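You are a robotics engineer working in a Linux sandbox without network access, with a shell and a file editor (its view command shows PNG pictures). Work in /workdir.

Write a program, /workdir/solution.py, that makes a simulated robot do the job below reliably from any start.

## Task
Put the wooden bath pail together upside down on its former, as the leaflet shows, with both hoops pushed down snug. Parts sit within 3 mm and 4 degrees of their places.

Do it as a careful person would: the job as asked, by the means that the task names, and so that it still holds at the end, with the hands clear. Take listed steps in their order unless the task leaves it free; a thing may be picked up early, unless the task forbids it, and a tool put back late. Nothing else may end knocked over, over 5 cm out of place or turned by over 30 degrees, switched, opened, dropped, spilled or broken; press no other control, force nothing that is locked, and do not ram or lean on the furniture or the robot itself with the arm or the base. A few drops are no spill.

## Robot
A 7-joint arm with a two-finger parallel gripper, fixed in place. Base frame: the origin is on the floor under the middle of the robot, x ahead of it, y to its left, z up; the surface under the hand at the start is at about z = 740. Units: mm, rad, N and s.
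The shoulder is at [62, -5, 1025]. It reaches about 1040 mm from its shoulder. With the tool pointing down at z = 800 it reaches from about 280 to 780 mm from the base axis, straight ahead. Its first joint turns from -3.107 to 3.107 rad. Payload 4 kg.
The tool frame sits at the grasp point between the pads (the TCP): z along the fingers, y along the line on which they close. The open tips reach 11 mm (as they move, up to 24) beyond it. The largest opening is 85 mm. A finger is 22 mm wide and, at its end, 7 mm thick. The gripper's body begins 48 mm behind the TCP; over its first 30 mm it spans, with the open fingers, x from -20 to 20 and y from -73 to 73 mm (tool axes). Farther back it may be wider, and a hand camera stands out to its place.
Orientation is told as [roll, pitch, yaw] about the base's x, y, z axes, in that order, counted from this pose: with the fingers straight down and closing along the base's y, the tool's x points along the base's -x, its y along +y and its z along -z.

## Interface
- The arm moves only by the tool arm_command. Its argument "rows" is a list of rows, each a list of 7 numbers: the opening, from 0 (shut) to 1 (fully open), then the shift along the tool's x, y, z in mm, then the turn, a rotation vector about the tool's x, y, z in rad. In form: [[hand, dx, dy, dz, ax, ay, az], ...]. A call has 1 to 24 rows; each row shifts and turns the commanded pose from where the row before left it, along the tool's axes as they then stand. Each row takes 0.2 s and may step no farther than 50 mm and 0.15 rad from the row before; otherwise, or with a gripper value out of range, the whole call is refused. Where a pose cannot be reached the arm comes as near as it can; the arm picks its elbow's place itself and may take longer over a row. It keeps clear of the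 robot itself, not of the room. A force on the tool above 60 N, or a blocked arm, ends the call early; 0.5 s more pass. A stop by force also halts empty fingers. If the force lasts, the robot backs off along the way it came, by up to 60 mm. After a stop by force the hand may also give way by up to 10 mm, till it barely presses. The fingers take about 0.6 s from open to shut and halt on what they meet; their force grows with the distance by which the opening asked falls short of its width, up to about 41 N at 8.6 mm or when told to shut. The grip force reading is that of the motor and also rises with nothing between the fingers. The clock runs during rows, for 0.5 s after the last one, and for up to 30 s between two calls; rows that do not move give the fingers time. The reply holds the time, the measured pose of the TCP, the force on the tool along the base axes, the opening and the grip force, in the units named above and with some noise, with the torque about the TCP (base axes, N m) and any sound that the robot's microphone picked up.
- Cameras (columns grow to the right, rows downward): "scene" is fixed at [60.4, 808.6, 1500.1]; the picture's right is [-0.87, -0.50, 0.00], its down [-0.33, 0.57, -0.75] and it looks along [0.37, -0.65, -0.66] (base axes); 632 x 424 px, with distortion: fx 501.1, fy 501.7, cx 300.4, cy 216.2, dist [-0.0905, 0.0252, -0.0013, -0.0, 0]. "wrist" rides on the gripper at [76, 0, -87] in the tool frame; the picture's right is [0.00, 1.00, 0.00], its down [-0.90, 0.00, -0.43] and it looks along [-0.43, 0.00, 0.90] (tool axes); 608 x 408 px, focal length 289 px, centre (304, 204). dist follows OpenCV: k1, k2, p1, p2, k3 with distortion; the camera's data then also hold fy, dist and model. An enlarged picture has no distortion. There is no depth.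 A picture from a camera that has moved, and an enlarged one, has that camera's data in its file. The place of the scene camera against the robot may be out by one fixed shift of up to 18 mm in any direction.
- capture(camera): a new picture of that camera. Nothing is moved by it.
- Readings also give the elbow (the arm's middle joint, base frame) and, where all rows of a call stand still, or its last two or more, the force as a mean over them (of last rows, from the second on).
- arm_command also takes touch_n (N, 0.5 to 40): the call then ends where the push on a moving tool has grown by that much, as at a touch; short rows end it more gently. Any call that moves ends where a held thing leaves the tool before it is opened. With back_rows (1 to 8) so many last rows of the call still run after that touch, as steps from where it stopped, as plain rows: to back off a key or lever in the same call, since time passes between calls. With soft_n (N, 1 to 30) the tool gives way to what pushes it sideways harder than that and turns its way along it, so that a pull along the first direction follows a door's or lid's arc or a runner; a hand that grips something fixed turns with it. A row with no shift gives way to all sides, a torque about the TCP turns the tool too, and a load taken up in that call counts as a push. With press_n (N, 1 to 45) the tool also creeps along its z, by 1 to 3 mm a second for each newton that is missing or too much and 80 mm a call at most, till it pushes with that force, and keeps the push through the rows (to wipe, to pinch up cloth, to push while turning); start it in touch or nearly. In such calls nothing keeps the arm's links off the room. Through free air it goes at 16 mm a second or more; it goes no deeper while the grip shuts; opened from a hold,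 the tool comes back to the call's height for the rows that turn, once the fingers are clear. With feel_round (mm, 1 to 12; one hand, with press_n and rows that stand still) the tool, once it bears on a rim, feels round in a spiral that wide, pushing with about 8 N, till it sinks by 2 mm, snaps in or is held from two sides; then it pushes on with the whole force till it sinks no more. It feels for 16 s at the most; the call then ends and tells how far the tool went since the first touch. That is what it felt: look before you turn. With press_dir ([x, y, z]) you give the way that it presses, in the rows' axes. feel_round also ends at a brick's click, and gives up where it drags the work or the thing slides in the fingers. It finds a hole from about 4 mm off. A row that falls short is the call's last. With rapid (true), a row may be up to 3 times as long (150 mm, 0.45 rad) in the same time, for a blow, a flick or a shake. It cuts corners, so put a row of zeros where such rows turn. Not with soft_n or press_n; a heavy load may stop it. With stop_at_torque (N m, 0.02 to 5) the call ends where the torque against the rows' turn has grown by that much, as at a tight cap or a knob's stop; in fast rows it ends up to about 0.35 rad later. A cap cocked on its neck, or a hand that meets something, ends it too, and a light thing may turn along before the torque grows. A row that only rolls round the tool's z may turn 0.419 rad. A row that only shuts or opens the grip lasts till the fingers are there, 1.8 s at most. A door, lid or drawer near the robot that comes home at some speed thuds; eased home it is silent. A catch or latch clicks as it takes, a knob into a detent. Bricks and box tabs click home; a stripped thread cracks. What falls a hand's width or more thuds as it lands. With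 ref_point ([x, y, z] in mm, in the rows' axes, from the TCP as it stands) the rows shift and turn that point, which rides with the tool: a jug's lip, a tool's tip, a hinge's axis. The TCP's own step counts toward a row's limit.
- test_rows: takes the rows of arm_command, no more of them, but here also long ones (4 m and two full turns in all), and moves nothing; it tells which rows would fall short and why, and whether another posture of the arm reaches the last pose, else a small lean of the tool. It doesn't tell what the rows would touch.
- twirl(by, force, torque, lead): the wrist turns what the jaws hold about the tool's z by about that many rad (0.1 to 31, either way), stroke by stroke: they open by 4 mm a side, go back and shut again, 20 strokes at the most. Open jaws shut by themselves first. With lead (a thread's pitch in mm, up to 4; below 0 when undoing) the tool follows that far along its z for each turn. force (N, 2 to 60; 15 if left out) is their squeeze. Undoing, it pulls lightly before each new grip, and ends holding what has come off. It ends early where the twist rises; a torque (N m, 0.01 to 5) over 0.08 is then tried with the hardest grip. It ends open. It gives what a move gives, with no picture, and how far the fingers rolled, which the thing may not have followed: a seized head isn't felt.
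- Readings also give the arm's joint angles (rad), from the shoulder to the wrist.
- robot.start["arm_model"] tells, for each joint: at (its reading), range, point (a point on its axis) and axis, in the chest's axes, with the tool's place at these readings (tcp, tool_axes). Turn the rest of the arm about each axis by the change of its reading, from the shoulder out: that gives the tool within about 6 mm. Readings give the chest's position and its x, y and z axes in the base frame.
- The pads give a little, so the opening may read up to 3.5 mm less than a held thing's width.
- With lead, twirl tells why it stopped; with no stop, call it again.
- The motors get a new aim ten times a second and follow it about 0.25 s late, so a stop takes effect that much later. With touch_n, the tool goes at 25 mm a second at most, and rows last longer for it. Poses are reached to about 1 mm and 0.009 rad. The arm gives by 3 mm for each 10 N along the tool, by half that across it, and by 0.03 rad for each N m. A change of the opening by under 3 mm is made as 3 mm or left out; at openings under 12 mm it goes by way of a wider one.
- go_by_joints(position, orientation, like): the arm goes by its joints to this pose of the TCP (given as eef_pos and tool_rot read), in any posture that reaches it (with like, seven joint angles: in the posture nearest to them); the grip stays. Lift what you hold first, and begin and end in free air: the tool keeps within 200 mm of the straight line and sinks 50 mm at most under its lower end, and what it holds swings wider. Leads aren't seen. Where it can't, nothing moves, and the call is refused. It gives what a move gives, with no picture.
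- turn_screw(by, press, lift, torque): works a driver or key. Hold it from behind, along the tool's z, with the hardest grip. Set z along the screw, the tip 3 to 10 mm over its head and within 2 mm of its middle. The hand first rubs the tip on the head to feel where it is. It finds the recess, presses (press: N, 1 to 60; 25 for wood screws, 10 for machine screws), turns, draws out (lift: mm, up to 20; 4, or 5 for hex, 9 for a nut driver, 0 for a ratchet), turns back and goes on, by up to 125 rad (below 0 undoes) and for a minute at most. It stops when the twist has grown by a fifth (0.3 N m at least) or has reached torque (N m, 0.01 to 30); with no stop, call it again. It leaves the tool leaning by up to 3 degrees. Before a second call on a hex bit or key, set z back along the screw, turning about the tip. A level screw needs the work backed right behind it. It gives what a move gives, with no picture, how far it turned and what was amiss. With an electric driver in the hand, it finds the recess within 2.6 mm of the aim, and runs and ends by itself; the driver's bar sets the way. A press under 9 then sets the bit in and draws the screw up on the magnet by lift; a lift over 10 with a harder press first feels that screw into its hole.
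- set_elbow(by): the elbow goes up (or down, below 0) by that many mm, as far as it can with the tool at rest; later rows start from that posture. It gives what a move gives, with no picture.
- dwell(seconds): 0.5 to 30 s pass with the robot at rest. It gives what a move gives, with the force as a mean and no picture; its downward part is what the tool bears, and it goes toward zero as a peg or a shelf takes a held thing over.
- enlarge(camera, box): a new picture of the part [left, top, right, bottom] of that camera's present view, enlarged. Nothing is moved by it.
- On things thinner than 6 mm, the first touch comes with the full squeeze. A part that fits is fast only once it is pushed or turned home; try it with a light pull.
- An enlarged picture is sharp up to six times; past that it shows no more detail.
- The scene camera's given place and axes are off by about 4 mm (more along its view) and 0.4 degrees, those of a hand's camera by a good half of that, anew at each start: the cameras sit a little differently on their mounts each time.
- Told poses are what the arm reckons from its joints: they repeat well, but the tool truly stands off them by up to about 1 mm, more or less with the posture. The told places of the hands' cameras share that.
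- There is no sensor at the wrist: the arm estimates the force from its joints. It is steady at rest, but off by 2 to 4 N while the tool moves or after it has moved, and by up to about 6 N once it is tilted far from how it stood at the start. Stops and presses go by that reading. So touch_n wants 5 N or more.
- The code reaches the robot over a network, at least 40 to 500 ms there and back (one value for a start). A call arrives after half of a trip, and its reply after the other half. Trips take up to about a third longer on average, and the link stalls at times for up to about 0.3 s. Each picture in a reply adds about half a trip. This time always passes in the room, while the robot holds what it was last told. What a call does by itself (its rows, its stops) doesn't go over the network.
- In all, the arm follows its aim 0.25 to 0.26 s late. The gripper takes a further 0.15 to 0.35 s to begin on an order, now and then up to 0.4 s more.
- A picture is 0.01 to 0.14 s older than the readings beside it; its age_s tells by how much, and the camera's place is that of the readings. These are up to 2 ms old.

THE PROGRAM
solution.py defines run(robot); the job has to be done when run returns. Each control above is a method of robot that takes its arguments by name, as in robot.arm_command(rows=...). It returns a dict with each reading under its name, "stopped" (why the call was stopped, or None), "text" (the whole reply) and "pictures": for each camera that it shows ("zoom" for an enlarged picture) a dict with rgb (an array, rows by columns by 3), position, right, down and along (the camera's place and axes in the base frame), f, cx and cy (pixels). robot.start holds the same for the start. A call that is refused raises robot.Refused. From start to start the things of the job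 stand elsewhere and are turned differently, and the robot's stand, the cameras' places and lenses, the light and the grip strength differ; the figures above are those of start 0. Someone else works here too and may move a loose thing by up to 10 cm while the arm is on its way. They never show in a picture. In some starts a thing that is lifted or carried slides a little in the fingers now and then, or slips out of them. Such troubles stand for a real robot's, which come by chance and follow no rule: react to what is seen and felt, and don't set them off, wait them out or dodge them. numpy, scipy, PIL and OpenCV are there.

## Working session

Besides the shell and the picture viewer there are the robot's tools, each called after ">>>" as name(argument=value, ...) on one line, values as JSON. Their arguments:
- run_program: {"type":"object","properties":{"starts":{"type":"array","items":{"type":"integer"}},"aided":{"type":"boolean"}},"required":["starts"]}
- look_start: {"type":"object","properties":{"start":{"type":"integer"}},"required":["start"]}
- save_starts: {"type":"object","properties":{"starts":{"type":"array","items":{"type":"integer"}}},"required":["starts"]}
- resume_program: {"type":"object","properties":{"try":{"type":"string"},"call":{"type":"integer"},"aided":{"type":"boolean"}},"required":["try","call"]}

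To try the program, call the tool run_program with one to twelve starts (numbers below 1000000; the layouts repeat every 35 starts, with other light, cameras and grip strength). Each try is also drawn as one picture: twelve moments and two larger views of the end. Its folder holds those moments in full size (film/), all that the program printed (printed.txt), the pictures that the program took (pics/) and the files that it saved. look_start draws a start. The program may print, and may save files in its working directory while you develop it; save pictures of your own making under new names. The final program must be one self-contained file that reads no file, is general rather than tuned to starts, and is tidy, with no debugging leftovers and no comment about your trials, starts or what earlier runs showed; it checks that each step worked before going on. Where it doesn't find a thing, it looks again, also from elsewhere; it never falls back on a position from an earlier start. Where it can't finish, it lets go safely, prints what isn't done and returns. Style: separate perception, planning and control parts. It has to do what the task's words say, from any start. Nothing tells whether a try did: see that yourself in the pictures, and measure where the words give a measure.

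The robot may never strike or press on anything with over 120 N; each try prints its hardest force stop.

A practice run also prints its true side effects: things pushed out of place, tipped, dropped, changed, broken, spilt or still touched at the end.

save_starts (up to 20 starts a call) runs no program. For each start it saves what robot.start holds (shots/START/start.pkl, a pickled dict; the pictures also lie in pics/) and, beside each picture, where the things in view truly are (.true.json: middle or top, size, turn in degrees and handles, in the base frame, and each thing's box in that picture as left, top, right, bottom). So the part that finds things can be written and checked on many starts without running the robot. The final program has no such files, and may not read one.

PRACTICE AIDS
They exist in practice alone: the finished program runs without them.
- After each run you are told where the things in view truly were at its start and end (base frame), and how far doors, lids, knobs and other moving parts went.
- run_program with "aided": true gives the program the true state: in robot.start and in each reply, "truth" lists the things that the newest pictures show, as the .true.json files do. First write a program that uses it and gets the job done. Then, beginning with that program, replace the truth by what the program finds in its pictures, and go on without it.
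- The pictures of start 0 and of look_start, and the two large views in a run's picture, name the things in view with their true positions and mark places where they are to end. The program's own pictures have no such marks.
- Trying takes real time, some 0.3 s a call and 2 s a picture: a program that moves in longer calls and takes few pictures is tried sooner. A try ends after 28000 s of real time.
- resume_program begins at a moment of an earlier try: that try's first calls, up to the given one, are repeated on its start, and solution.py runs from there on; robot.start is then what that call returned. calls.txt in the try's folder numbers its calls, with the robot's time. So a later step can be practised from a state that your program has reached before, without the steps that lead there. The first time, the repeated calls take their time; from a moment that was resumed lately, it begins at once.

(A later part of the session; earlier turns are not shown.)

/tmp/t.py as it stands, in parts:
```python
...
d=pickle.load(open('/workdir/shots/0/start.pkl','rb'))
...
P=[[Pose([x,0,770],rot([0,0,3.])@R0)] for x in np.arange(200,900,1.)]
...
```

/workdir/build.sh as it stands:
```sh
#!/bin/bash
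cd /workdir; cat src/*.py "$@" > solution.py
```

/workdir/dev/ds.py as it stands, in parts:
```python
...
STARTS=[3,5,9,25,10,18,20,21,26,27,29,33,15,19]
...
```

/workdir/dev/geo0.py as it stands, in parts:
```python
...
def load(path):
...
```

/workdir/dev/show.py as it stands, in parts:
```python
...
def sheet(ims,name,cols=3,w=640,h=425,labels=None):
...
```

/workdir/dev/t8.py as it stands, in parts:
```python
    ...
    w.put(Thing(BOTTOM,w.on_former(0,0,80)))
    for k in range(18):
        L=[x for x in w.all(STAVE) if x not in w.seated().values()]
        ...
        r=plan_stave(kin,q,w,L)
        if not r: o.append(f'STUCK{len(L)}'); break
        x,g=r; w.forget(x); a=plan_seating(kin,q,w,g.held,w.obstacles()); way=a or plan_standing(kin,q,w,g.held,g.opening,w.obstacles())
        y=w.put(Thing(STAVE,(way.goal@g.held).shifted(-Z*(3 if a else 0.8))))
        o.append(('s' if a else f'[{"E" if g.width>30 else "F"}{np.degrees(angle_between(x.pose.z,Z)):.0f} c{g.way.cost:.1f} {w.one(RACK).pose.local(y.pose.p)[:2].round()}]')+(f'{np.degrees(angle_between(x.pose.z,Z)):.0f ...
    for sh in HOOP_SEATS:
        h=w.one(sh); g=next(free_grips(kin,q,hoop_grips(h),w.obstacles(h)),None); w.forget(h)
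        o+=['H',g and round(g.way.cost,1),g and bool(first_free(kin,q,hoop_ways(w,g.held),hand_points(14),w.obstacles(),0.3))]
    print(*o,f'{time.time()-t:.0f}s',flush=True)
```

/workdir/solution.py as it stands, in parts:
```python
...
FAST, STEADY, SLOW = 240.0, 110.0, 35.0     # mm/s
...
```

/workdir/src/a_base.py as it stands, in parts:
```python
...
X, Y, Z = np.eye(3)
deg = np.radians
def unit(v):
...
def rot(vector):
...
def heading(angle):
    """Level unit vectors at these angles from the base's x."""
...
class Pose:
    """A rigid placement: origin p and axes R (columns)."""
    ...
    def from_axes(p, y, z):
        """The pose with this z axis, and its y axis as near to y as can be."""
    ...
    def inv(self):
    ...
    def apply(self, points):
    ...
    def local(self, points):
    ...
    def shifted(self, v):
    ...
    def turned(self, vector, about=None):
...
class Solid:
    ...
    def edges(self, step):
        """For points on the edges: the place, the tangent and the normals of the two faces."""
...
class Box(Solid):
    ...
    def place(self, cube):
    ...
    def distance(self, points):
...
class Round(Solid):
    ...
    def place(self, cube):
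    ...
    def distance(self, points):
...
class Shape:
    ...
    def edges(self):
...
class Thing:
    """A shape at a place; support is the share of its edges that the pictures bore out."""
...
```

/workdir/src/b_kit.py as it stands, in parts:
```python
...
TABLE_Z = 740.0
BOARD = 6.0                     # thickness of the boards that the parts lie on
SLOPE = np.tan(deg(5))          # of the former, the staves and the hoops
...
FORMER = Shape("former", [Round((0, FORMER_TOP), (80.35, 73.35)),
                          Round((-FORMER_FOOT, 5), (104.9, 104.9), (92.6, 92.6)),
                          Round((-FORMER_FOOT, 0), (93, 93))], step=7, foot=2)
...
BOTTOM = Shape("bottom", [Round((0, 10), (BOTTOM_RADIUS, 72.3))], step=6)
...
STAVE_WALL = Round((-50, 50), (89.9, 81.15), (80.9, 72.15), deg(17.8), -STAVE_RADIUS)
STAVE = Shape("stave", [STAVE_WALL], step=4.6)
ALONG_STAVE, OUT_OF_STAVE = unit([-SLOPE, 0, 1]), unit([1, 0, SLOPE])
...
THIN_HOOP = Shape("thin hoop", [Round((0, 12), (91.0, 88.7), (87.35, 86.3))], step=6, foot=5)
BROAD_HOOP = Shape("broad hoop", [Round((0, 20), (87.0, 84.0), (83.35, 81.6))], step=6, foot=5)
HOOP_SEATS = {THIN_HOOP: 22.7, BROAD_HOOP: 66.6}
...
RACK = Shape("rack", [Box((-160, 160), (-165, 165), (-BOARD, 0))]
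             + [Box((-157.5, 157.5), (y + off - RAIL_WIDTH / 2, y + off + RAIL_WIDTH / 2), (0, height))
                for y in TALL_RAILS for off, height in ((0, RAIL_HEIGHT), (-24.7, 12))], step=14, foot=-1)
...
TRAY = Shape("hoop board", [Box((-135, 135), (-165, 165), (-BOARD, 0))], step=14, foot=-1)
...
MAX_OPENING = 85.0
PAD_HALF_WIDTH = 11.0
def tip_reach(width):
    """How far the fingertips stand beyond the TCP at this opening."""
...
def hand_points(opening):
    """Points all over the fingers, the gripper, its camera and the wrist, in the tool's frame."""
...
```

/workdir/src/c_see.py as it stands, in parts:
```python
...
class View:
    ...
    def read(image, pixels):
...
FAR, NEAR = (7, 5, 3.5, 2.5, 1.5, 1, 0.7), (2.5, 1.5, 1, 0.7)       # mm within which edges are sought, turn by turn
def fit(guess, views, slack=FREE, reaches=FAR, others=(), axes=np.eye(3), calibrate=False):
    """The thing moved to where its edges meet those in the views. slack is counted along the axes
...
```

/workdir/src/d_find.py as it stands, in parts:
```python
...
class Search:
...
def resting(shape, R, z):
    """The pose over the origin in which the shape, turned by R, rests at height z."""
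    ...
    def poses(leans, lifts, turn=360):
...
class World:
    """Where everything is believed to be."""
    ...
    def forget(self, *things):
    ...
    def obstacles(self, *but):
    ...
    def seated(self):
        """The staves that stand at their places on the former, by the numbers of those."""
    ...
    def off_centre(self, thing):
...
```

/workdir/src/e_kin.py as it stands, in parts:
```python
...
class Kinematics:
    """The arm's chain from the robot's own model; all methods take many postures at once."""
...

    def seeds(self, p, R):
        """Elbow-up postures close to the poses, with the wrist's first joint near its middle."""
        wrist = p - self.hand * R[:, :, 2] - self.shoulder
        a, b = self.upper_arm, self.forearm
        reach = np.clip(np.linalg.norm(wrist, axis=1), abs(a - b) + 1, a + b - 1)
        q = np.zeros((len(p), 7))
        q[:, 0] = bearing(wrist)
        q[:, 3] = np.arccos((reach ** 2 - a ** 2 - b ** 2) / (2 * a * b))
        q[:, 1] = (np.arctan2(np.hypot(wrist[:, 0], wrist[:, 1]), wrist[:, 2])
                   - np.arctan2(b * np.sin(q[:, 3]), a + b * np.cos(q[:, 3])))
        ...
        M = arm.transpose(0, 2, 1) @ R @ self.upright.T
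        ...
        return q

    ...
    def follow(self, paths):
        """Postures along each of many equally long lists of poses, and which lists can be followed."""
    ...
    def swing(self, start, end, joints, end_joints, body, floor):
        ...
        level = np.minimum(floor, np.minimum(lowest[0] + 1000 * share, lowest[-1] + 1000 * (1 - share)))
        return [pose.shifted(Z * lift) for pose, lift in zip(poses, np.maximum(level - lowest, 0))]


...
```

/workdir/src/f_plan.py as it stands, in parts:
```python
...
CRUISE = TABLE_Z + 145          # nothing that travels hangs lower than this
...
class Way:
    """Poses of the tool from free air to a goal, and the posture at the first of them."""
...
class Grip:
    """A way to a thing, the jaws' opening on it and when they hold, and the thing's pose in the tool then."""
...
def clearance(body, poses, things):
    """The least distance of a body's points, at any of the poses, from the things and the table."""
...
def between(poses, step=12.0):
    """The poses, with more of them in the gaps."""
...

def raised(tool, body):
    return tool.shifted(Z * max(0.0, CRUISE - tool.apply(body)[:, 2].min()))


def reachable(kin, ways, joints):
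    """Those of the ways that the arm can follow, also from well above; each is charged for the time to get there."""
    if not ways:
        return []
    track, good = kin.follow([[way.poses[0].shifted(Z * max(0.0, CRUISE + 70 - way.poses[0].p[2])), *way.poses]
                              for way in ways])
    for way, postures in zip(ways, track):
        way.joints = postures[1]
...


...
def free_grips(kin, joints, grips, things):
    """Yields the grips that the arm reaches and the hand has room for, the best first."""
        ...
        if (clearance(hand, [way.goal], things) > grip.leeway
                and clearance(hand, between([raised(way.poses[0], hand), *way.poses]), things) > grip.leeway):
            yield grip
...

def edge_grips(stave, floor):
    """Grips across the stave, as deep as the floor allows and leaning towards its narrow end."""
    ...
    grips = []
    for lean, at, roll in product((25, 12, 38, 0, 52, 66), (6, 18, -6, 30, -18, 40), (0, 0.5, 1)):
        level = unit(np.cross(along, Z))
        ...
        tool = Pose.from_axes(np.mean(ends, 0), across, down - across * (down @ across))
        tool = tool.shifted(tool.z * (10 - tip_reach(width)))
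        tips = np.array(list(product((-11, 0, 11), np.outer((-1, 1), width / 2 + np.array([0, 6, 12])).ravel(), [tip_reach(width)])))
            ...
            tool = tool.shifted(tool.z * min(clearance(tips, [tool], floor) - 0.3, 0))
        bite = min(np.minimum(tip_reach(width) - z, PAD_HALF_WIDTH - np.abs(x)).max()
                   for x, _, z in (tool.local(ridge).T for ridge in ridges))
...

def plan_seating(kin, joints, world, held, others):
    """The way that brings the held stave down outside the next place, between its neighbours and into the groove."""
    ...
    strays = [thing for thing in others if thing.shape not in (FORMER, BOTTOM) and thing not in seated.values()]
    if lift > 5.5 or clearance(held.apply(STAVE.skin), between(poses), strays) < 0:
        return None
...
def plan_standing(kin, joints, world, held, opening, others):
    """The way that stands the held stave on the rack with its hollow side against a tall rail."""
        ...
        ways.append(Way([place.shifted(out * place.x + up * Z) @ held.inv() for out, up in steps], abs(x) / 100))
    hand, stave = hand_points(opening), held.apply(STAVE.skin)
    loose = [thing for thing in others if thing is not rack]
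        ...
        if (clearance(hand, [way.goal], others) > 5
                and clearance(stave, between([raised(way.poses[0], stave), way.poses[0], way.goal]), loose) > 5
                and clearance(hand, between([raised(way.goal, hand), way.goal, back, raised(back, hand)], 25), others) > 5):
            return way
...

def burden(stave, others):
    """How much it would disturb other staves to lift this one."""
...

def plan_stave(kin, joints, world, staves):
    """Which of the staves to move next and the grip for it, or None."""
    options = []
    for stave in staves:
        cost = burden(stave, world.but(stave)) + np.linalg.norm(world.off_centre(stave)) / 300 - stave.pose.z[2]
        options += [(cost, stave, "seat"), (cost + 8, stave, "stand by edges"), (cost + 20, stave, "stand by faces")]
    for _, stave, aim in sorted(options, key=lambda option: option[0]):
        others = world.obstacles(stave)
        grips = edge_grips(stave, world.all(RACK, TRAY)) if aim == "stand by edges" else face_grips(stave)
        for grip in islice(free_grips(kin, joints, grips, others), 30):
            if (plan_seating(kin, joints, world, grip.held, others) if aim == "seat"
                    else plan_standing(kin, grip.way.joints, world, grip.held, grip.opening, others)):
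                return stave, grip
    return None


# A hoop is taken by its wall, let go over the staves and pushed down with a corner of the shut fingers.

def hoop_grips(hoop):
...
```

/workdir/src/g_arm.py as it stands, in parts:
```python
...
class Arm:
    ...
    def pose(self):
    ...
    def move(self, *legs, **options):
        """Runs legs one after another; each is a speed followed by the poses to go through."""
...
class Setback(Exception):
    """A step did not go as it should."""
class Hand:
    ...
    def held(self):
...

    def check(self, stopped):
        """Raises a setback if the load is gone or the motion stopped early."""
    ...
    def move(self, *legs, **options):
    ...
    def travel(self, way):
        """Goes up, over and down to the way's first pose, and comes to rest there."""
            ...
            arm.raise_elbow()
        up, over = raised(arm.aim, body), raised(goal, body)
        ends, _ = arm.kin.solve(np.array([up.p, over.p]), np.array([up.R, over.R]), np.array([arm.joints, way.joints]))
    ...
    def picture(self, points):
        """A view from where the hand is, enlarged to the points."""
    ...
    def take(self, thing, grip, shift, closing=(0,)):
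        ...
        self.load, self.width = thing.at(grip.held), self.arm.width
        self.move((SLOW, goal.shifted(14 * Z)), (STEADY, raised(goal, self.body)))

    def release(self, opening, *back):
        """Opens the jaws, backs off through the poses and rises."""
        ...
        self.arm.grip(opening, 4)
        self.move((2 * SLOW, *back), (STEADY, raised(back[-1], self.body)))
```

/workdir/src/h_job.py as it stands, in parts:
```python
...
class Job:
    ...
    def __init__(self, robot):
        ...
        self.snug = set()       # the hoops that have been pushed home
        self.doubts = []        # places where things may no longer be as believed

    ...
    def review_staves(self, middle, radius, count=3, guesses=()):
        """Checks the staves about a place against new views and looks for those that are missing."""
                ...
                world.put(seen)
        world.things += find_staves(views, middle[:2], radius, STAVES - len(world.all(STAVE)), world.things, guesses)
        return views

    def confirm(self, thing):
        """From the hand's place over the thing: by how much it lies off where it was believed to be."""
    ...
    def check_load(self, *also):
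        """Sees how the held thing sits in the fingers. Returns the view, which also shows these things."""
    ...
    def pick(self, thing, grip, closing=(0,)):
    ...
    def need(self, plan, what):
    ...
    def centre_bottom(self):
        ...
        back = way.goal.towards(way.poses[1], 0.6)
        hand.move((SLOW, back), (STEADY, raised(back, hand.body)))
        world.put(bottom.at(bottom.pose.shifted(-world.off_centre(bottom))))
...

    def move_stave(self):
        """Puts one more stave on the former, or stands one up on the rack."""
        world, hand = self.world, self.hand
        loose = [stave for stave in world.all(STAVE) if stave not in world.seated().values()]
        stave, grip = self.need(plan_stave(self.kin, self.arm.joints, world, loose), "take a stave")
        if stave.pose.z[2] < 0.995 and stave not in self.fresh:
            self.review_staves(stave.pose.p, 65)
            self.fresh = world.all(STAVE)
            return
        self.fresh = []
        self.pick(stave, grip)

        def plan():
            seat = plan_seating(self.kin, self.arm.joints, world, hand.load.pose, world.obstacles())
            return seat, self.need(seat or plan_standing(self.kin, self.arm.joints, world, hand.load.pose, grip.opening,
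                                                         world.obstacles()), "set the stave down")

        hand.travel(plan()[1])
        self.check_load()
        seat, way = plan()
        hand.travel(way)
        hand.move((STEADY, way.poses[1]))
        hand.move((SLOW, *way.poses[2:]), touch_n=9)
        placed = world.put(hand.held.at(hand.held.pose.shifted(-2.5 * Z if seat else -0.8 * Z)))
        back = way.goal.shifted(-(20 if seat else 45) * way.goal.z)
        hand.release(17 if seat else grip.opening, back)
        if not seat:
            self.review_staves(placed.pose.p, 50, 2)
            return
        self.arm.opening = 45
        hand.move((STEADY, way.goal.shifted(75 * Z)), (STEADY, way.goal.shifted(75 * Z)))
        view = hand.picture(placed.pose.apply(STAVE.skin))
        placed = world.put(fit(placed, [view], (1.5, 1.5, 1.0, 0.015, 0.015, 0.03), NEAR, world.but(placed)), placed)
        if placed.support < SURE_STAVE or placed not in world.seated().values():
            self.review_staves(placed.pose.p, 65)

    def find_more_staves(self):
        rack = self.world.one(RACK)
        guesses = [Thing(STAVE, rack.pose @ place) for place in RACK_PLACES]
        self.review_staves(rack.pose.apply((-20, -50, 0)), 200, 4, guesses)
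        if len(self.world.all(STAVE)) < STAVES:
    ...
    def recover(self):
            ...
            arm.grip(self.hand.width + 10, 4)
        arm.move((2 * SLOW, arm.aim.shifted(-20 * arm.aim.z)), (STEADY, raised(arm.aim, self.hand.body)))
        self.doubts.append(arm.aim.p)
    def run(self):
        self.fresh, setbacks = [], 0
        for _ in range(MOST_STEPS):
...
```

```bash
cd /workdir && python3 - <<'E'
p='src/e_kin.py'; s=open(p).read()
s=s.replace('''    def seeds(self, p, R):''','''    def drawn_in(self, tool):
        """The pose, shifted level towards the robot as far as the arm's length asks."""
        wrist = tool.p - self.hand * tool.z - self.shoulder
        most = np.sqrt(max((0.99 * (self.upper_arm + self.forearm)) ** 2 - wrist[2] ** 2, 0))
        return tool.shifted(unit(wrist * [1, 1, 0]) * min(most - np.hypot(*wrist[:2]), 0))

    def raised(self, tool, body, floor):
        """The pose, raised till the body is above the floor."""
        lift = floor - tool.apply(body)[:, 2].min()
        return self.drawn_in(tool.shifted(Z * lift)) if lift > 0 else tool

    def seeds(self, p, R):''')
s=s.replace('''        return [pose.shifted(Z * lift) for pose, lift in zip(poses, np.maximum(level - lowest, 0))]''',
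'''        return [self.raised(pose, body, height) for pose, height in zip(poses, level - 1e-6)]''')
open(p,'w').write(s)

p='src/f_plan.py'; s=open(p).read()
a=s.index('def raised'); b=s.index('def reachable')
s=s[:a]+s[b:]
s=s.replace('''    track, good = kin.follow([[way.poses[0].shifted(Z * max(0.0, CRUISE + 70 - way.poses[0].p[2])), *way.poses]
                              for way in ways])
''','''    for way in ways:
        way.poses[0] = kin.drawn_in(way.poses[0])
    track, good = kin.follow([[kin.raised(way.poses[0], -70 * Z[None], CRUISE + 110), *way.poses] for way in ways])
''')
s=s.replace("raised(way.poses[0], hand)","kin.raised(way.poses[0], hand, CRUISE)").replace("raised(way.poses[0], stave)","kin.raised(way.poses[0], stave, CRUISE)")
s=s.replace("between([raised(way.goal, hand), way.goal, back, raised(back, hand)], 25)","between([way.poses[0], way.goal, back, kin.raised(back, hand, CRUISE)], 25)")
a=s.index("        tool = tool.shifted(tool.z * (10 - tip_reach"); b=s.index("        bite = min(")
s=s[:a]+'''        tips = tool.apply(list(product((-11, 0, 11), np.outer((-1, 1), width / 2 + np.array([0, 6, 12])).ravel(), [0])))
        depths = np.arange(-6, 10.1, 0.2)
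        sunk = tips + depths[:, None, None] * tool.z
        gaps = np.min([sunk[..., 2] - TABLE_Z] + [board.distance(sunk) for board in floor], (0, 2))
        tool = tool.shifted(tool.z * (depths[np.argmax(np.r_[gaps[1:], 0] < 0.2)] - tip_reach(width)))
'''+s[b:]
s=s.replace("product((25, 12, 38, 0, 52, 66),","product((24, 16, 8, 0, 36, 50, 66),")
open(p,'w').write(s)
import re
p='src/g_arm.py'; s=open(p).read()
s=s.replace("raised(arm.aim, body), raised(goal, body)","self.raised(arm.aim), self.raised(goal)").replace("raised(goal, self.body)","self.raised(goal)").replace("raised(back[-1], self.body)","self.raised(back[-1])")
s=s.replace('''    def check(self, stopped):''','''    def raised(self, tool):
        return self.arm.kin.raised(tool, self.body, CRUISE)

    def check(self, stopped):''')
open(p,'w').write(s)
p='src/h_job.py'; s=open(p).read()
s=s.replace("raised(back, hand.body)","hand.raised(back)").replace("raised(arm.aim, self.hand.body)","self.hand.raised(arm.aim)")
open(p,'w').write(s)
E
python3 dev/t9.py
```

```text
3 [-74.25   0.48  12.56] hollow tilt88 roll-2 low746.3 168 16 3
3 [-152.35    4.8     6.01] hollow tilt95 roll-1 low745.7 60 0 0
5 [-124.05    7.81   16.92] up tilt84 roll4 low753.2 432 64 0
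5 [122.3   26.4   17.31] up tilt73 roll3 low744.8 504 228 5
5 [-92.27 -11.76   6.76] hollow tilt94 roll0 low746.1 140 14 0
9 [-33.99  15.75  14.4 ] up tilt80 roll6 low746.6 432 166 3
9 [ 70.43 -18.68   5.83] hollow tilt95 roll0 low745.6 88 6 0
9 [-129.09   16.55    5.68] hollow tilt95 roll2 low745.3 36 16 0
25 [-145.93   -1.31    5.88] hollow tilt95 roll-1 low745.4 124 12 0
25 [-151.24 -129.03   44.58] up tilt28 roll-6 low742.9 480 168 6
10 [177.36  14.91   7.91] up tilt86 roll-21 low739.1 152 0 0
10 [116.48  52.29   6.91] hollow tilt95 roll7 low746.0 20 0 0
18 [-166.18   14.23    4.8 ] hollow tilt101 roll0 low739.7 128 0 0
20 [-78.24 -17.98   6.17] hollow tilt96 roll1 low745.1 48 14 0
20 [-166.45  -41.04   22.37] up tilt62 roll-6 low740.2 500 186 6
20 [ 224.52 -192.76   -1.4 ] hollow tilt94 roll-2 low737.6 20 0 0
21 [ 166.7  -186.55   10.12] up tilt86 roll26 low739.6 124 20 0
21 [-105.02    1.61    5.5 ] hollow tilt96 roll1 low744.7 24 4 0
26 [-153.33  -25.06    5.42] hollow tilt95 roll-1 low744.8 60 0 0
26 [-80.98  49.77   5.46] hollow tilt94 roll1 low744.6 40 0 0
27 [-49.68  12.14  15.62] up tilt74 roll0 low745.6 168 35 0
29 [65.04 67.31 15.02] up tilt96 roll3 low744.4 360 0 0
29 [129.76 -33.51   4.86] up tilt85 roll-15 low738.3 24 0 0
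29 [-51.15 -14.93  11.27] hollow tilt88 roll1 low745.2 168 16 1
29 [-139.24  -15.7     6.87] hollow tilt95 roll-2 low746.3 348 0 0
33 [-71.09  -3.83  21.17] up tilt77 roll0 low753.6 168 32 0
33 [-25.62 -10.77  15.49] up tilt79 roll-8 low746.2 456 188 6
33 [-91.48  66.71   6.95] hollow tilt95 roll2 low746.5 140 22 0
15 [-136.94  -16.99    5.54] hollow tilt94 roll-2 low744.6 96 0 0
19 [-85.93  -8.56   5.62] hollow tilt95 roll1 low745.2 44 0 0
```

```bash
cd /workdir && cat > dev/top.py <<'E'
def top(things,extra=(),k=1.1,x0=330,y0=-80,W=700,H=520):
    im=np.full((int(H*k),int(W*k),3),255,np.uint8); P=lambda p:np.column_stack([(y0+W-p[:,1])*k,(x0+H-p[:,0])*k]).astype(int)
    for r in (700,733):
        for u in P(np.array([60,0,0])+r*heading(np.arange(-1,1.2,0.01))): cv2.circle(im,tuple(map(int,u)),0,(0,160,0),-1)
    for t in things:
        col=(200,0,0) if t.shape in HOOP_SEATS else (90,90,90) if t.shape is not STAVE else (0,0,255) if t.pose.x[2]>-0.2 else (255,0,255)
        for u in P(t.pose.apply(np.vstack([s.edges(1.5)[:,0] for s in t.shape.solids]))): cv2.circle(im,tuple(map(int,u)),0,col,-1)
        if t.shape is STAVE: cv2.circle(im,tuple(map(int,P(t.pose.apply([[0,0,42]]))[0])),4,col,-1)
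    for pts in extra:
        for u in P(pts): cv2.circle(im,tuple(map(int,u)),0,(0,150,150),-1)
    return im
E
cat > dev/t11.py <<'E'
exec(open('/workdir/dev/ds.py').read()); exec(open('/workdir/dev/top.py').read())
SH={x.name:x for x in (FORMER,RACK,TRAY,THIN_HOOP,BROAD_HOOP,BOTTOM,STAVE)}; ims=[]
for s in STARTS[:12]:
    T=[Thing(SH[n],Pose(p,R)) for n,p,R in pickle.load(open(f'/workdir/dev/w{s}.pkl','rb'))]
    ims.append(top([t for t in T if t.shape is not STAVE or t.pose.z[2]<0.99],k=0.65))
sheet(ims,'/workdir/v/a.png',4,455,338,STARTS)
E
python3 dev/t11.py
```

```text
(no output)
```

View /workdir/v/a.png

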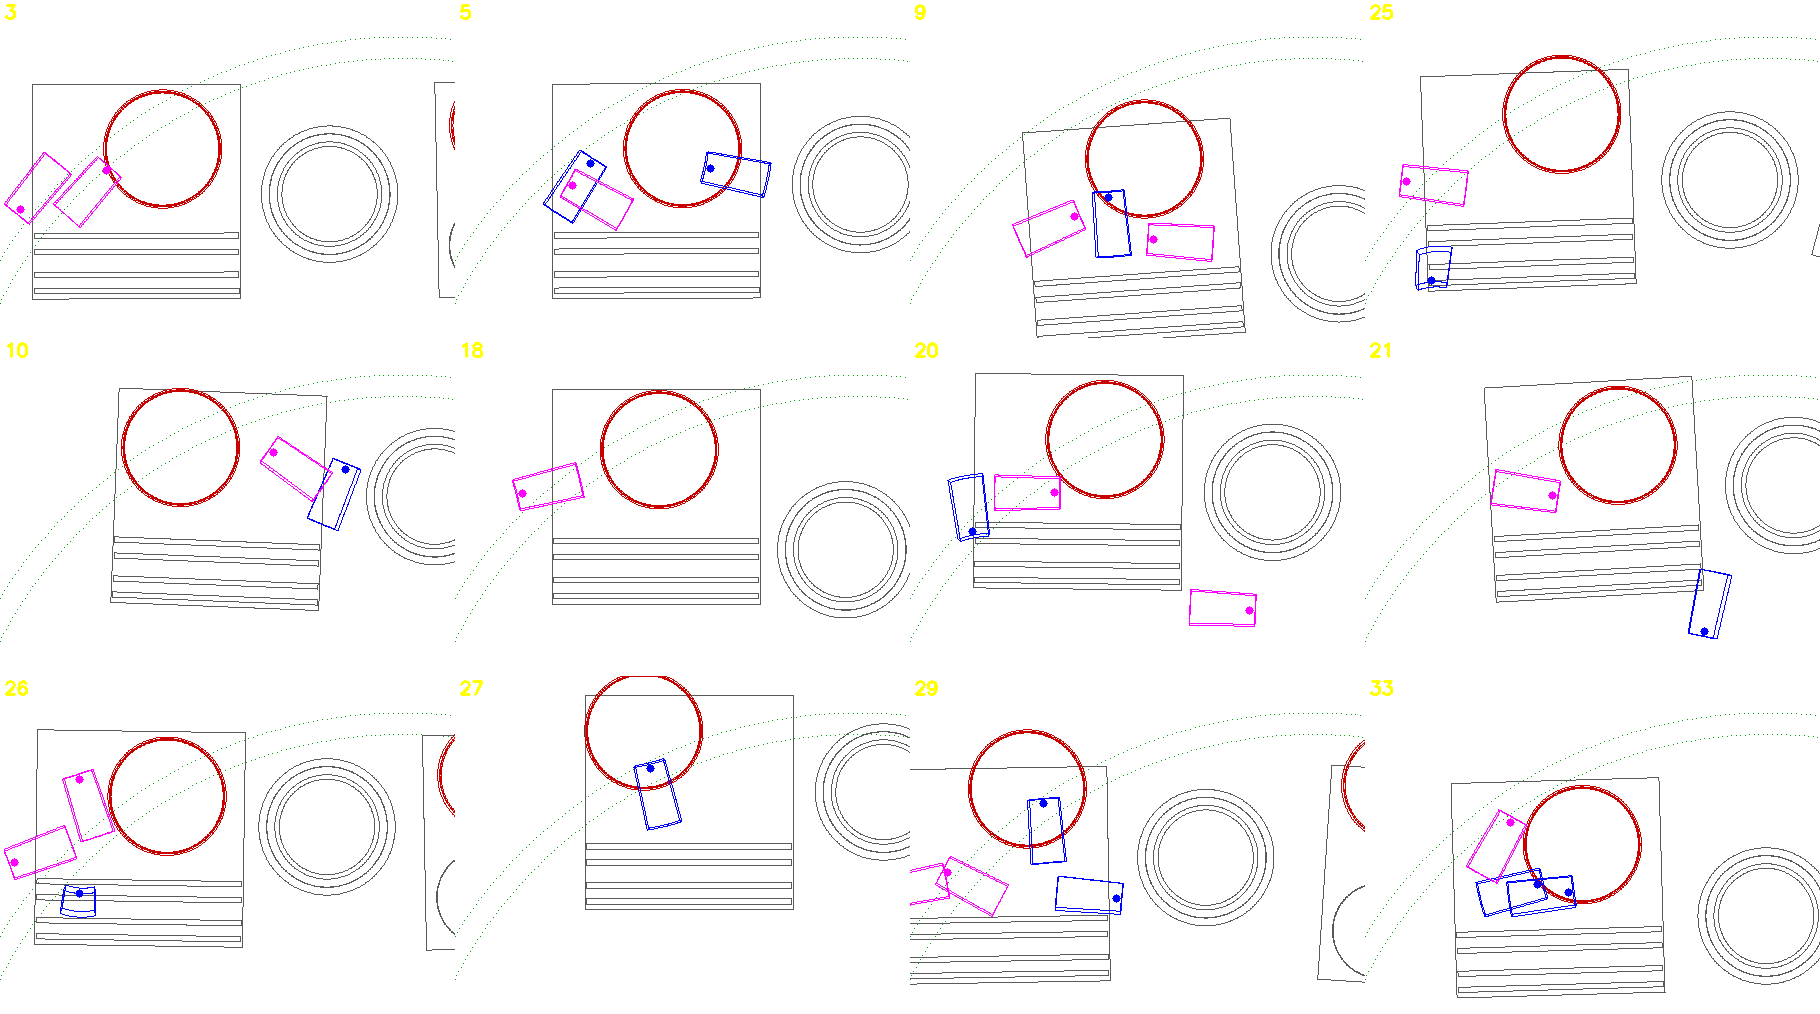

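```bash
cd /workdir && cat > dev/t12.py <<'E'
exec(open('/workdir/dev/ds.py').read())
st=pickle.load(open('/workdir/shots/0/start.pkl','rb')); kin=Kinematics(st); q=np.array(st['joint angles'])
SH={x.name:x for x in (FORMER,RACK,TRAY,THIN_HOOP,BROAD_HOOP,BOTTOM,STAVE)}
print(kin.upper_arm,kin.forearm,kin.hand,kin.shoulder)
for s in (9,33,29,27,19,26):
    w=World(); w.things=[Thing(SH[n],Pose(p,R)) for n,p,R in pickle.load(open(f'/workdir/dev/w{s}.pkl','rb'))]
    w.forget(*w.all(STAVE)); o=[]
    for sgn in (1,-1):
      for flip in (1,-1):
        o.append('|up' if sgn>0 else '|hollow')
        for at in (6,30):
          r=''
          for lean in (-8,0,8,16,24,36):
            down=-np.cos(deg(lean))*sgn*OUT_OF_STAVE-np.sin(deg(lean))*ALONG_STAVE
            hold=Pose.from_axes(np.array([2-SLOPE*at,0,at])-down*(tip_reach(52)-4),flip*Y,down)
            r+='x' if plan_standing(kin,q,w,hold.inv(),62,w.obstacles()) else '.'
          o.append(r)
    print(s,w.one(RACK).pose.p,*o)
E
python3 dev/t12.py
```

```text
420.7836892464611 314.4308862267469 309.50010645671773 [  60.1     0.09 1024.8 ]
9 [492.24 275.59 746.01] |up .....x .....x |up ....xx ..xxxx |hollow ....xx ...xxx |hollow ...... .....x
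33 [524.11 323.07 745.99] |up ....xx ...xxx |up ....xx ..xxxx |hollow ....xx ...xxx |hollow ....xx ....xx
29 [543.39 474.46 746.  ] |up .xxxxx .xxxxx |up ....xx ..xxxx |hollow ....xx ...xxx |hollow ..xxxx .xxxxx
27 [655.7  259.69 746.01] |up ....xx ....xx |up ....xx ..xxxx |hollow ....xx ...xxx |hollow ....xx ....xx
19 [653.7  369.04 745.99] |up .xxxxx .xxxxx |up ....xx ..xxxx |hollow ....xx ...xxx |hollow ..xxxx .xxxxx
26 [599.98 404.63 745.98] |up .xxxxx .xxxxx |up ....xx ..xxxx |hollow ....xx ...xxx |hollow ..xxxx .xxxxx
```

```bash
cd /workdir && python3 - <<'E'
p='src/f_plan.py'; s=open(p).read()
a=s.index('def edge_grips'); b=s.index('def plan_seating')
s=s[:a]+'''def edge_grips(stave, floor, leans, spots=(6, 18, -6, 30, -18, 40, -30, -40)):
    """Grips across the stave at these spots along it, as deep as the floor allows, leaning towards its narrow end."""
    shares = np.linspace(0, 1, 101)
    ridges = [stave.pose.apply(STAVE_WALL.place(np.column_stack([np.ones(101), np.full(101, side), shares]))) for side in (0, 1)]
    up, along = stave.pose.R @ OUT_OF_STAVE, stave.pose.R @ ALONG_STAVE
    level = unit(np.cross(along, Z))
    rolls = (0,) if abs(stave.pose.y[2]) < 0.04 else (0, 0.5, 1)
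    depths, grips = np.arange(-6, 10.1, 0.2), []
    for lean, spot, roll in product(leans, spots, rolls):
        across = unit((1 - roll) * stave.pose.y + roll * level * np.sign(level @ stave.pose.y))
        ends = [ridge[50 + spot] for ridge in ridges]
        width = abs((ends[1] - ends[0]) @ across)
        down = -np.cos(deg(lean)) * np.sign(up[2]) * up - np.sin(deg(lean)) * along
        tool = Pose.from_axes(np.mean(ends, 0), across, down - across * (down @ across))
        tips = tool.apply(list(product((-11, 0, 11), np.outer((-1, 1), width / 2 + np.array([0, 6, 12])).ravel(), [0])))
        sunk = tips + depths[:, None, None] * tool.z
        gaps = np.min([sunk[..., 2] - TABLE_Z] + [board.distance(sunk) for board in floor], (0, 2))
        tool = tool.shifted(tool.z * (depths[np.argmax(np.r_[gaps[1:], 0] < 0.2)] - tip_reach(width)))
        bite = min(np.minimum(tip_reach(width) - z, PAD_HALF_WIDTH - np.abs(x)).max()
                   for x, _, z in (tool.local(ridge).T for ridge in ridges))
        cost = abs(lean - leans[0]) / 20 + abs(spot - 4) / 14 + 0.3 * roll + max(5 - bite, 0)
        for tool, (play, more) in product((tool, tool.turned(np.pi * tool.z)), ((11, 0), (6, 1))):
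            if bite > 1.8 and tool.z[2] < -0.5:
                way = Way([tool.shifted(-70 * tool.z), tool.shifted(-25 * tool.z), tool], cost + more)
                grips.append(Grip(way, round(width + play), width, tool.inv() @ stave.pose, 0.9))
    return grips


'''+s[b:]
a=s.index('    hand, stave = hand_points(opening), held'); b=s.index('def burden')
s=s[:a]+'''    return next((way for way in reachable(kin, ways, joints) if has_room(kin, world, way, held, opening, others, 5)), None)


def plan_laying(kin, joints, world, held, opening, others):
    """The way that lays the held stave on a board, turned so that it can be stood up from there."""
    hollow_up = held.x[2] > 0
    lying = resting(STAVE, rot(Y * deg(95 if hollow_up else -85)), TABLE_Z + BOARD + 0.3)
    hold, hand = held.inv(), hand_points(round(opening - 10))
    lying = lying.shifted(Z * max(TABLE_Z + BOARD + 0.5 - (lying @ hold).apply(hand)[:, 2].min(), 0))
    if lying.p[2] > TABLE_Z + 30:
        return None
    again = edge_grips(Thing(STAVE, lying.shifted(-BOARD * Z)), [], (24,), (6,))[0]
    spots = [board.pose.apply((x, y, 0)) * [1, 1, 0] for board in world.all(RACK, TRAY)
             for x in np.arange(-90, 91, 30) for y in np.arange(-105, 106, 30)]
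    loose = [thing for thing in others if thing.shape is not TRAY]
    spots = [spot for spot in spots if min(thing.distance((spot + (TABLE_Z + 16) * Z)[None], 60)[0] for thing in loose
                                           if thing.shape is not RACK) > 42]
    ways = []
    for spot, yaw in product(spots, deg(np.arange(0, 360, 30))):
        tool = Pose(spot, rot(Z * yaw)) @ lying @ hold
        ways.append(Way([tool.shifted(60 * Z), tool.shifted(10 * Z), tool], np.linalg.norm(spot - world.one(RACK).pose.p * [1, 1, 0]) / 100))
    later = {way: Way([way.goal @ held @ again.held.inv()]) for way in reachable(kin, ways, joints)}
    handy = reachable(kin, list(later.values()), joints)
    for way in sorted((way for way in later if later[way] in handy), key=lambda way: way.cost + later[way].cost):
        if (has_room(kin, world, way, held, opening, others, 0.4)
                and clearance(hand_points(MAX_OPENING), [later[way].goal.shifted(4 * Z)], others) > 3):
            return way
    return None


def has_room(kin, world, way, held, opening, others, leeway):
    """Whether the stave can be set down on this way, and the opened hand can back off."""
    hand, stave = hand_points(opening), held.apply(STAVE.skin)
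    back = way.goal.shifted(-45 * way.goal.z)
    boards = world.all(RACK, TRAY)
    return (clearance(stave, [way.goal], boards) > -0.5
            and clearance(stave, between([way.goal, way.poses[0], kin.raised(way.poses[0], stave, CRUISE)]),
                          [thing for thing in others if thing not in boards]) > 5
            and clearance(hand, [way.goal], others) > leeway
            and clearance(hand, between([way.poses[0], way.goal, back, kin.raised(back, hand, CRUISE)], 25), others) > leeway)


'''+s[b:]
a=s.index('def plan_stave'); b=s.index('# A hoop is taken')
s=s[:a]+'''def plan_stave(kin, joints, world, staves):
    """Which of the staves to move next and the grip for it, or None."""
    floor = world.all(RACK, TRAY)
    means = [(0, face_grips, plan_seating),
             (8, lambda stave: edge_grips(stave, floor, (24, 16, 8, 36, 50, 66)), plan_standing),
             (10, face_grips, plan_standing),
             (12, lambda stave: edge_grips(stave, floor, (0, -10, 10, -20, 24, -32, -45)), plan_laying)]
    ranks = {stave: burden(stave, world.but(stave)) + np.linalg.norm(world.off_centre(stave)) / 300 - stave.pose.z[2]
             for stave in staves}
    for stave, (_, grips, plan) in sorted(product(staves, means), key=lambda option: ranks[option[0]] + option[1][0]):
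        others = world.obstacles(stave)
        for grip in islice(free_grips(kin, joints, grips(stave), others), 24):
            if plan(kin, grip.way.joints, world, grip.held, grip.opening, others):
                return stave, grip
    return None


'''+s[b:]
s=s.replace("def plan_seating(kin, joints, world, held, others):","def plan_seating(kin, joints, world, held, opening, others):")
s=s.replace("    if lift > 5.5 or clearance","    if opening > MAX_OPENING / 2 or lift > 5.5 or clearance")
open(p,'w').write(s)
p='dev/t8.py'; s=open(p).read()
s=s.replace("a=plan_seating(kin,q,w,g.held,w.obstacles()); way=a or plan_standing(kin,q,w,g.held,g.opening,w.obstacles())","A=(kin,q,w,g.held,g.opening,w.obstacles()); a=plan_seating(*A); b=a or plan_standing(*A); way=b or plan_laying(*A)")
s=s.replace('''{"E" if g.width>30 else "F"}''','''{"E" if g.width>30 else "F"}{"" if b else "lay"}''').replace("range(18)","range(24)")
open(p,'w').write(s)
E
timeout 560 python3 dev/t8.py STARTS
```

```text
3 B 0.2 True s s s s s s s s [E88 c1.9 [   0. -118.]] s STUCK1 H 0.1 True H 0.2 True 2s
5 B 0.4 True s s s s s s s [E73 c0.5 [-105.  -78.]] s [E84 c3.2 [  -0. -138.]] s [Elay94 c1.2 [30. 45.]] [E95 c2.9 [-126. -118.]] s H 0.1 False H 0.2 False 6s
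9 B 0.5 True s s s s s s s [E95 c4.6 [ -63. -118.]] s [E80 c1.2 [ -63. -138.]] s [Elay95 c3.1 [-90.  15.]] [E95 c3.1 [ -63. -118.]] s H 0.1 False H 0.2 False 5s
25 B 0.3 True s s s s s s s s s28 [Elay95 c3.2 [60. 75.]] [E95 c3.1 [-63. -58.]] s H 0.3 False H 0.2 False 3s
10 B 0.4 True s s s s s s s s [Elay86 c4.9 [-60.  75.]] [E85 c0.3 [-84. -78.]] s [Elay95 c4.9 [90. 15.]] [E95 c2.9 [-126.  -58.]] s H 0.1 False H 0.9 False 6s
18 B 0.4 True s s s s s s s s s [Elay101 c2.8 [ 0. 75.]] [Elay95 c0.8 [ 0. 45.]] [E95 c1.2 [  -0. -118.]] s H 0.1 False H 0.2 False 5s
20 B 0.4 True s s s s s s s [E62 c1.2 [   0. -138.]] s [E96 c4.5 [   0. -118.]] s STUCK1 H 1.4 True H 0.2 True 3s
21 B 0.4 True s s s s s s s s [E86 c5.3 [-84. -78.]] s [Elay96 c3.5 [30. 45.]] [E95 c3.0 [ -0. -58.]] s H 0.1 False H 0.2 False 5s
26 B 0.2 True s s s s [E16 c0.4 [  -0. -138.]] s s s [Elay95 c6.8 [60. 45.]] [E95 c3.5 [  -0. -118.]] s s STUCK1 H 0.2 True H 0.1 True 4s
27 B 0.4 True s s s s s s s s s [Elay74 c0.3 [30. 15.]] [E85 c0.3 [-105.  -78.]] s H 1.7 False H 2.1 False 4s
29 B 0.2 True s s s s s s [E88 c1.9 [ -21. -118.]] s [Elay96 c1.8 [539.   8.]] [E85 c0.4 [  -0. -138.]] s [Elay95 c4.1 [-60.  15.]] [Elay95 c3.4 [-60.  15.]] [Elay95 c3.7 [-60.  15.]] [Elay95 c3.7 [-60.  15.]] [Elay95 c3.7 [-60.  15.]] [Elay95 c3.7 [-60.  15.]] [Elay95 c3.7 [-60.  15.]] [Elay95 c3.7 [-60.  15.]] [Elay95 c3.7 [-60.  15.]] [Elay95 c3.7 [-60.  15.]] [Elay95 c3.7 [-60.  15.]] [Elay95 c3.7 [-60.  15.]] [Elay95 c3.7 [-60.  15.]] H 0.8 True H 0.1 True 18s
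33 B 0.5 True s s s s s s s [E77 c2.8 [   0. -138.]] s [E79 c0.3 [   0. -138.]] s [E95 c5.4 [-126.  -58.]] s H 0.1 False H 0.2 False 5s
15 B 0.3 True s s s s s s s s [Elay94 c4.8 [512. -33.]] [E95 c2.8 [-63. -58.]] s s H 0.8 False H 2.7 False 3s
19 B 0.4 True s s s s s s s s s STUCK1 H 2.7 True H 0.2 True 2s
```

```bash
cd /workdir && python3 - <<'E'
p='src/f_plan.py'; s=open(p).read()
s=s.replace('''    shares = np.linspace(0, 1, 101)
''','''    stave = stave.at(stave.pose.shifted(-Z * min(clearance(STAVE.skin, [stave.pose], floor), 0)))
    shares = np.linspace(0, 1, 101)
''')
open(p,'w').write(s)
p='dev/t8.py'; s=open(p).read()
s=s.replace("hand_points(14),w.obstacles()","hand_points(14),w.obstacles(*w.all(STAVE))")
open(p,'w').write(s)
E
timeout 560 python3 dev/t8.py STARTS
```

```text
3 B 0.2 True s s s s s s s s [E88 c1.9 [   0. -118.]] s STUCK1 H 0.1 True H 0.2 True 2s
5 B 0.4 True s s s s s s s [E73 c0.5 [-105.  -78.]] s [E84 c3.2 [  -0. -138.]] s [Elay94 c1.2 [30. 45.]] [E95 c2.6 [-126. -118.]] s H 0.1 True H 0.2 True 6s
9 B 0.5 True s s s s s s s [E95 c4.2 [ -63. -118.]] s [E80 c1.2 [ -63. -138.]] s [E95 c3.4 [ -63. -118.]] s H 0.1 True H 0.2 True 3s
25 B 0.3 True s s s s s s s s s28 [Elay95 c2.6 [60. 75.]] [E95 c2.6 [-63. -58.]] s H 0.3 True H 0.2 True 4s
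10 B 0.4 True s s s s s s s s [Elay86 c4.2 [-60.  75.]] [E85 c0.3 [-84. -78.]] s [Elay95 c4.8 [90. 15.]] [E95 c2.9 [-126.  -58.]] s H 0.1 True H 0.9 True 6s
18 B 0.4 True s s s s s s s s s [Elay101 c2.8 [ 0. 75.]] [Elay95 c0.8 [ 0. 45.]] [E95 c0.6 [  -0. -118.]] s H 0.1 True H 0.2 True 5s
20 B 0.4 True s s s s s s s [E94 c2.7 [   0. -118.]] s [E62 c1.2 [   0. -138.]] s [E96 c3.9 [   0. -118.]] s H 1.4 True H 0.2 True 3s
21 B 0.4 True s s s s s s s s [E86 c4.9 [-84. -78.]] s [E96 c3.0 [ -0. -58.]] s H 0.1 True H 0.2 True 3s
26 B 0.2 True s s s s [E16 c0.4 [  -0. -138.]] s s s [Elay94 c6.0 [60. 45.]] [E95 c3.0 [  -0. -118.]] s [Elay95 c5.7 [60. 45.]] [E95 c2.9 [ -42. -118.]] s s H 0.2 True H 0.1 True 4s
27 B 0.4 True s s s s s s s s s [Elay74 c0.3 [30. 15.]] [E85 c0.3 [-105.  -78.]] s H 1.7 True H 2.1 True 4s
29 B 0.2 True s s s s s s [E88 c1.9 [ -21. -118.]] s [Elay96 c1.8 [539.   8.]] [E85 c0.4 [  -0. -138.]] s [Elay95 c4.1 [-60.  15.]] [Elay95 c3.4 [-60.  15.]] [Elay95 c3.4 [-60.  15.]] [Elay95 c3.4 [-60.  15.]] [Elay95 c3.4 [-60.  15.]] [Elay95 c3.4 [-60.  15.]] [Elay95 c3.4 [-60.  15.]] [Elay95 c3.4 [-60.  15.]] [Elay95 c3.4 [-60.  15.]] [Elay95 c3.4 [-60.  15.]] [Elay95 c3.4 [-60.  15.]] [Elay95 c3.4 [-60.  15.]] [Elay95 c3.4 [-60.  15.]] H 0.8 True H 0.1 True 18s
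33 B 0.5 True s s s s s s s [E77 c2.8 [   0. -138.]] s [E79 c0.3 [   0. -138.]] s [E95 c5.4 [-126.  -58.]] s H 0.1 True H 0.2 True 4s
15 B 0.3 True s s s s s s s s [Elay94 c3.4 [512. -33.]] [E95 c1.6 [-63. -58.]] s s H 0.8 True H 2.7 True 3s
19 B 0.4 True s s s s s s s s s STUCK1 H 2.7 True H 0.2 True 2s
```

```bash
cd /workdir && python3 - <<'E'
p='src/f_plan.py'; s=open(p).read()
s=s.replace('''    later = {way: Way([way.goal @ held @ again.held.inv()]) for way in reachable(kin, ways, joints)}
''','''    later = {way: Way([way.goal @ held @ lying.inv() @ pose.shifted(BOARD * Z) for pose in again.way.poses])
             for way in reachable(kin, ways, joints)}
''')
s=s.replace('''# A hoop is taken by''','''def plan_dragging(kin, joints, world, staves):
    """For staves that cannot be gripped: the one to drag with the fingertips on its face, and the way down and along."""
    options = {}
    for stave in staves:
        others, boards = world.obstacles(stave), world.all(RACK, TRAY)
        loose = [thing for thing in others if thing.shape is not TRAY]
        up = stave.pose.R @ OUT_OF_STAVE
        face = stave.pose.apply((6.2 if up[2] > 0 else -2, 0, 0))
        sides = stave.pose.apply(list(product([0], (-34, 34), (-10, 20)))) * [1, 1, 0] + (TABLE_Z + 24) * Z
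        out = unit((face - kin.shoulder) * [1, 1, 0])
        for slide in [length * way for length in (35, 60) for way in heading(deg(np.arange(0, 360, 30)))]:
            if clearance(STAVE.core, between([stave.pose, stave.pose.shifted(slide)]), others) < 0.5:
                continue
            room = min(thing.distance(sides + slide, 14).min() for thing in loose)
            edge = min(board.distance((face + slide)[None] * [1, 1, 0] + TABLE_Z * Z, 90)[0] for board in boards)
            far = np.linalg.norm((face + slide - kin.shoulder)[:2]) - 0.92 * (kin.upper_arm + kin.forearm)
            cost = burden(stave, others) + np.linalg.norm(slide) / 60 - room / 4 + edge / 15 + max(far, 0) / 12
            for lean, side in product((0, 12, 24), (1, -1)):
                tool = Pose.from_axes(face, side * np.cross(Z, out), np.tan(deg(lean)) * out - Z)
                tool = tool.shifted(tool.x * np.sign(tool.x @ out) * PAD_HALF_WIDTH * (lean > 0) - tool.z * tip_reach(12))
                options[Way([tool.shifted(60 * Z), tool.shifted(6 * Z), tool, tool.shifted(slide)], cost + lean / 24)] = stave
    for way in reachable(kin, list(options), joints):
        if clearance(hand_points(12), between(way.poses), world.obstacles(options[way])) > 2:
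            return options[way], way
    return None


# A hoop is taken by''')
open(p,'w').write(s)
p='dev/t8.py'; s=open(p).read()
s=s.replace("        if not r: o.append","        if not r and (r:=plan_dragging(kin,q,w,L)):\n            x,way=r; d=way.goal.p-way.poses[2].p; w.put(x.at(x.pose.shifted(d)),x); o.append(f'drag{d[:2].round()}'); continue\n        if not r: o.append")
open(p,'w').write(s)

p='src/h_job.py'; s=open(p).read()
a=s.index('    def move_stave'); b=s.index('    def find_more_staves')
s=s[:a]+'''    def move_stave(self):
        """Puts one more stave on the former, or brings one into a pose from which that can be done."""
        world, hand = self.world, self.hand
        loose = [stave for stave in world.all(STAVE) if stave not in world.seated().values()]
        stave, plan = (plan_stave(self.kin, self.arm.joints, world, loose)
                       or self.need(plan_dragging(self.kin, self.arm.joints, world, loose), "take a stave"))
        if stave.pose.z[2] < 0.995 and stave not in self.fresh:
            self.review_staves(stave.pose.p, 65)
        elif isinstance(plan, Way):
            self.drag(stave, plan)
        else:
            self.fresh = []
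            self.pick(stave, plan)
            self.set_stave_down(plan.opening)

    def drag(self, stave, way):
        over, near, touch, end = way.poses
        self.arm.opening = 12
        self.hand.travel(way)
        self.confirm(stave)
        self.hand.move((STEADY, near))
        self.arm.move((SLOW, touch.shifted(-8 * Z)), touch_n=7)
        self.arm.move((SLOW, self.arm.aim.shifted(end.p - touch.p)), press_n=8, press_dir=(-Z @ touch.R).tolist())
        self.arm.aim = self.arm.pose
        self.hand.move((STEADY, self.hand.raised(self.arm.aim)))
        self.world.put(stave.at(stave.pose.shifted(end.p - touch.p)), stave)
        self.review_staves(end.p, 85)

    def set_stave_down(self, opening):
        world, hand = self.world, self.hand

        def plan():
            for planner in (plan_seating, plan_standing, plan_laying):
                way = planner(self.kin, self.arm.joints, world, hand.load.pose, opening, world.obstacles())
                if way:
                    return way, planner is plan_seating
            raise Setback("there is no way to set the stave down")

        hand.travel(plan()[0])
        self.check_load()
        way, seat = plan()
        hand.travel(way)
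        hand.move((STEADY, way.poses[1]))
        hand.move((SLOW, *way.poses[2:]), touch_n=9)
        placed = world.put(hand.held.at(hand.held.pose.shifted(-2.5 * Z if seat else -0.8 * Z)))
        hand.release(17 if seat else opening, way.goal.shifted(-(20 if seat else 45) * way.goal.z))
        if not seat:
            self.review_staves(placed.pose.p, 50, 2)
            return
        self.arm.opening = 45
        hand.move((STEADY, way.goal.shifted(75 * Z)), (STEADY, way.goal.shifted(75 * Z)))
        view = hand.picture(placed.pose.apply(STAVE.skin))
        placed = world.put(fit(placed, [view], (1.5, 1.5, 1.0, 0.015, 0.015, 0.03), NEAR, world.but(placed)), placed)
        if placed.support < SURE_STAVE or placed not in world.seated().values():
            self.review_staves(placed.pose.p, 65)

'''+s[b:]
s=s.replace('''len(world.all(STAVE)), world.things, guesses)
        return views
''','''len(world.all(STAVE)), world.things, guesses)
        self.fresh = [stave for stave in world.all(STAVE) if np.linalg.norm((stave.pose.p - middle)[:2]) < radius < 100]
''')
s=s.replace('''hand_points(14),
                                        world.obstacles(), 0.3)''','''hand_points(14),
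                                        world.obstacles(*world.all(STAVE)), 0.3)''')
s=s.replace("self.fresh, setbacks = [], 0","setbacks = 0").replace('''        self.doubts = []  ''','''        self.fresh = []         # the staves that have just been seen from close by
        self.doubts = []  ''')
open(p,'w').write(s)
E
timeout 560 python3 dev/t8.py "[3,19,29,18]"; ./build.sh dev/trace.py; python3 -c "import solution"
```

```text
3 B 0.2 True s s s s s s s s [E88 c1.9 [   0. -118.]] s drag[  0. -60.] [E95 c3.9 [-21. -58.]] s H 0.1 True H 0.2 True 3s
19 B 0.4 True s s s s s s s s s drag[  0. -60.] [E95 c3.6 [  -0. -118.]] s H 2.7 True H 0.2 True 2s
29 B 0.2 True s s s s s s [E88 c1.9 [ -21. -118.]] s [Elay96 c1.8 [539.   8.]] [E85 c0.4 [  -0. -138.]] s [Elay95 c4.1 [539.   8.]] [E95 c2.7 [  -0. -118.]] s STUCK1 H 0.8 True H 0.1 True 6s
18 B 0.4 True s s s s s s s s s [Elay101 c2.8 [ 0. 75.]] [E95 c1.0 [-105.  -58.]] s H 0.1 True H 0.2 True 3s
```

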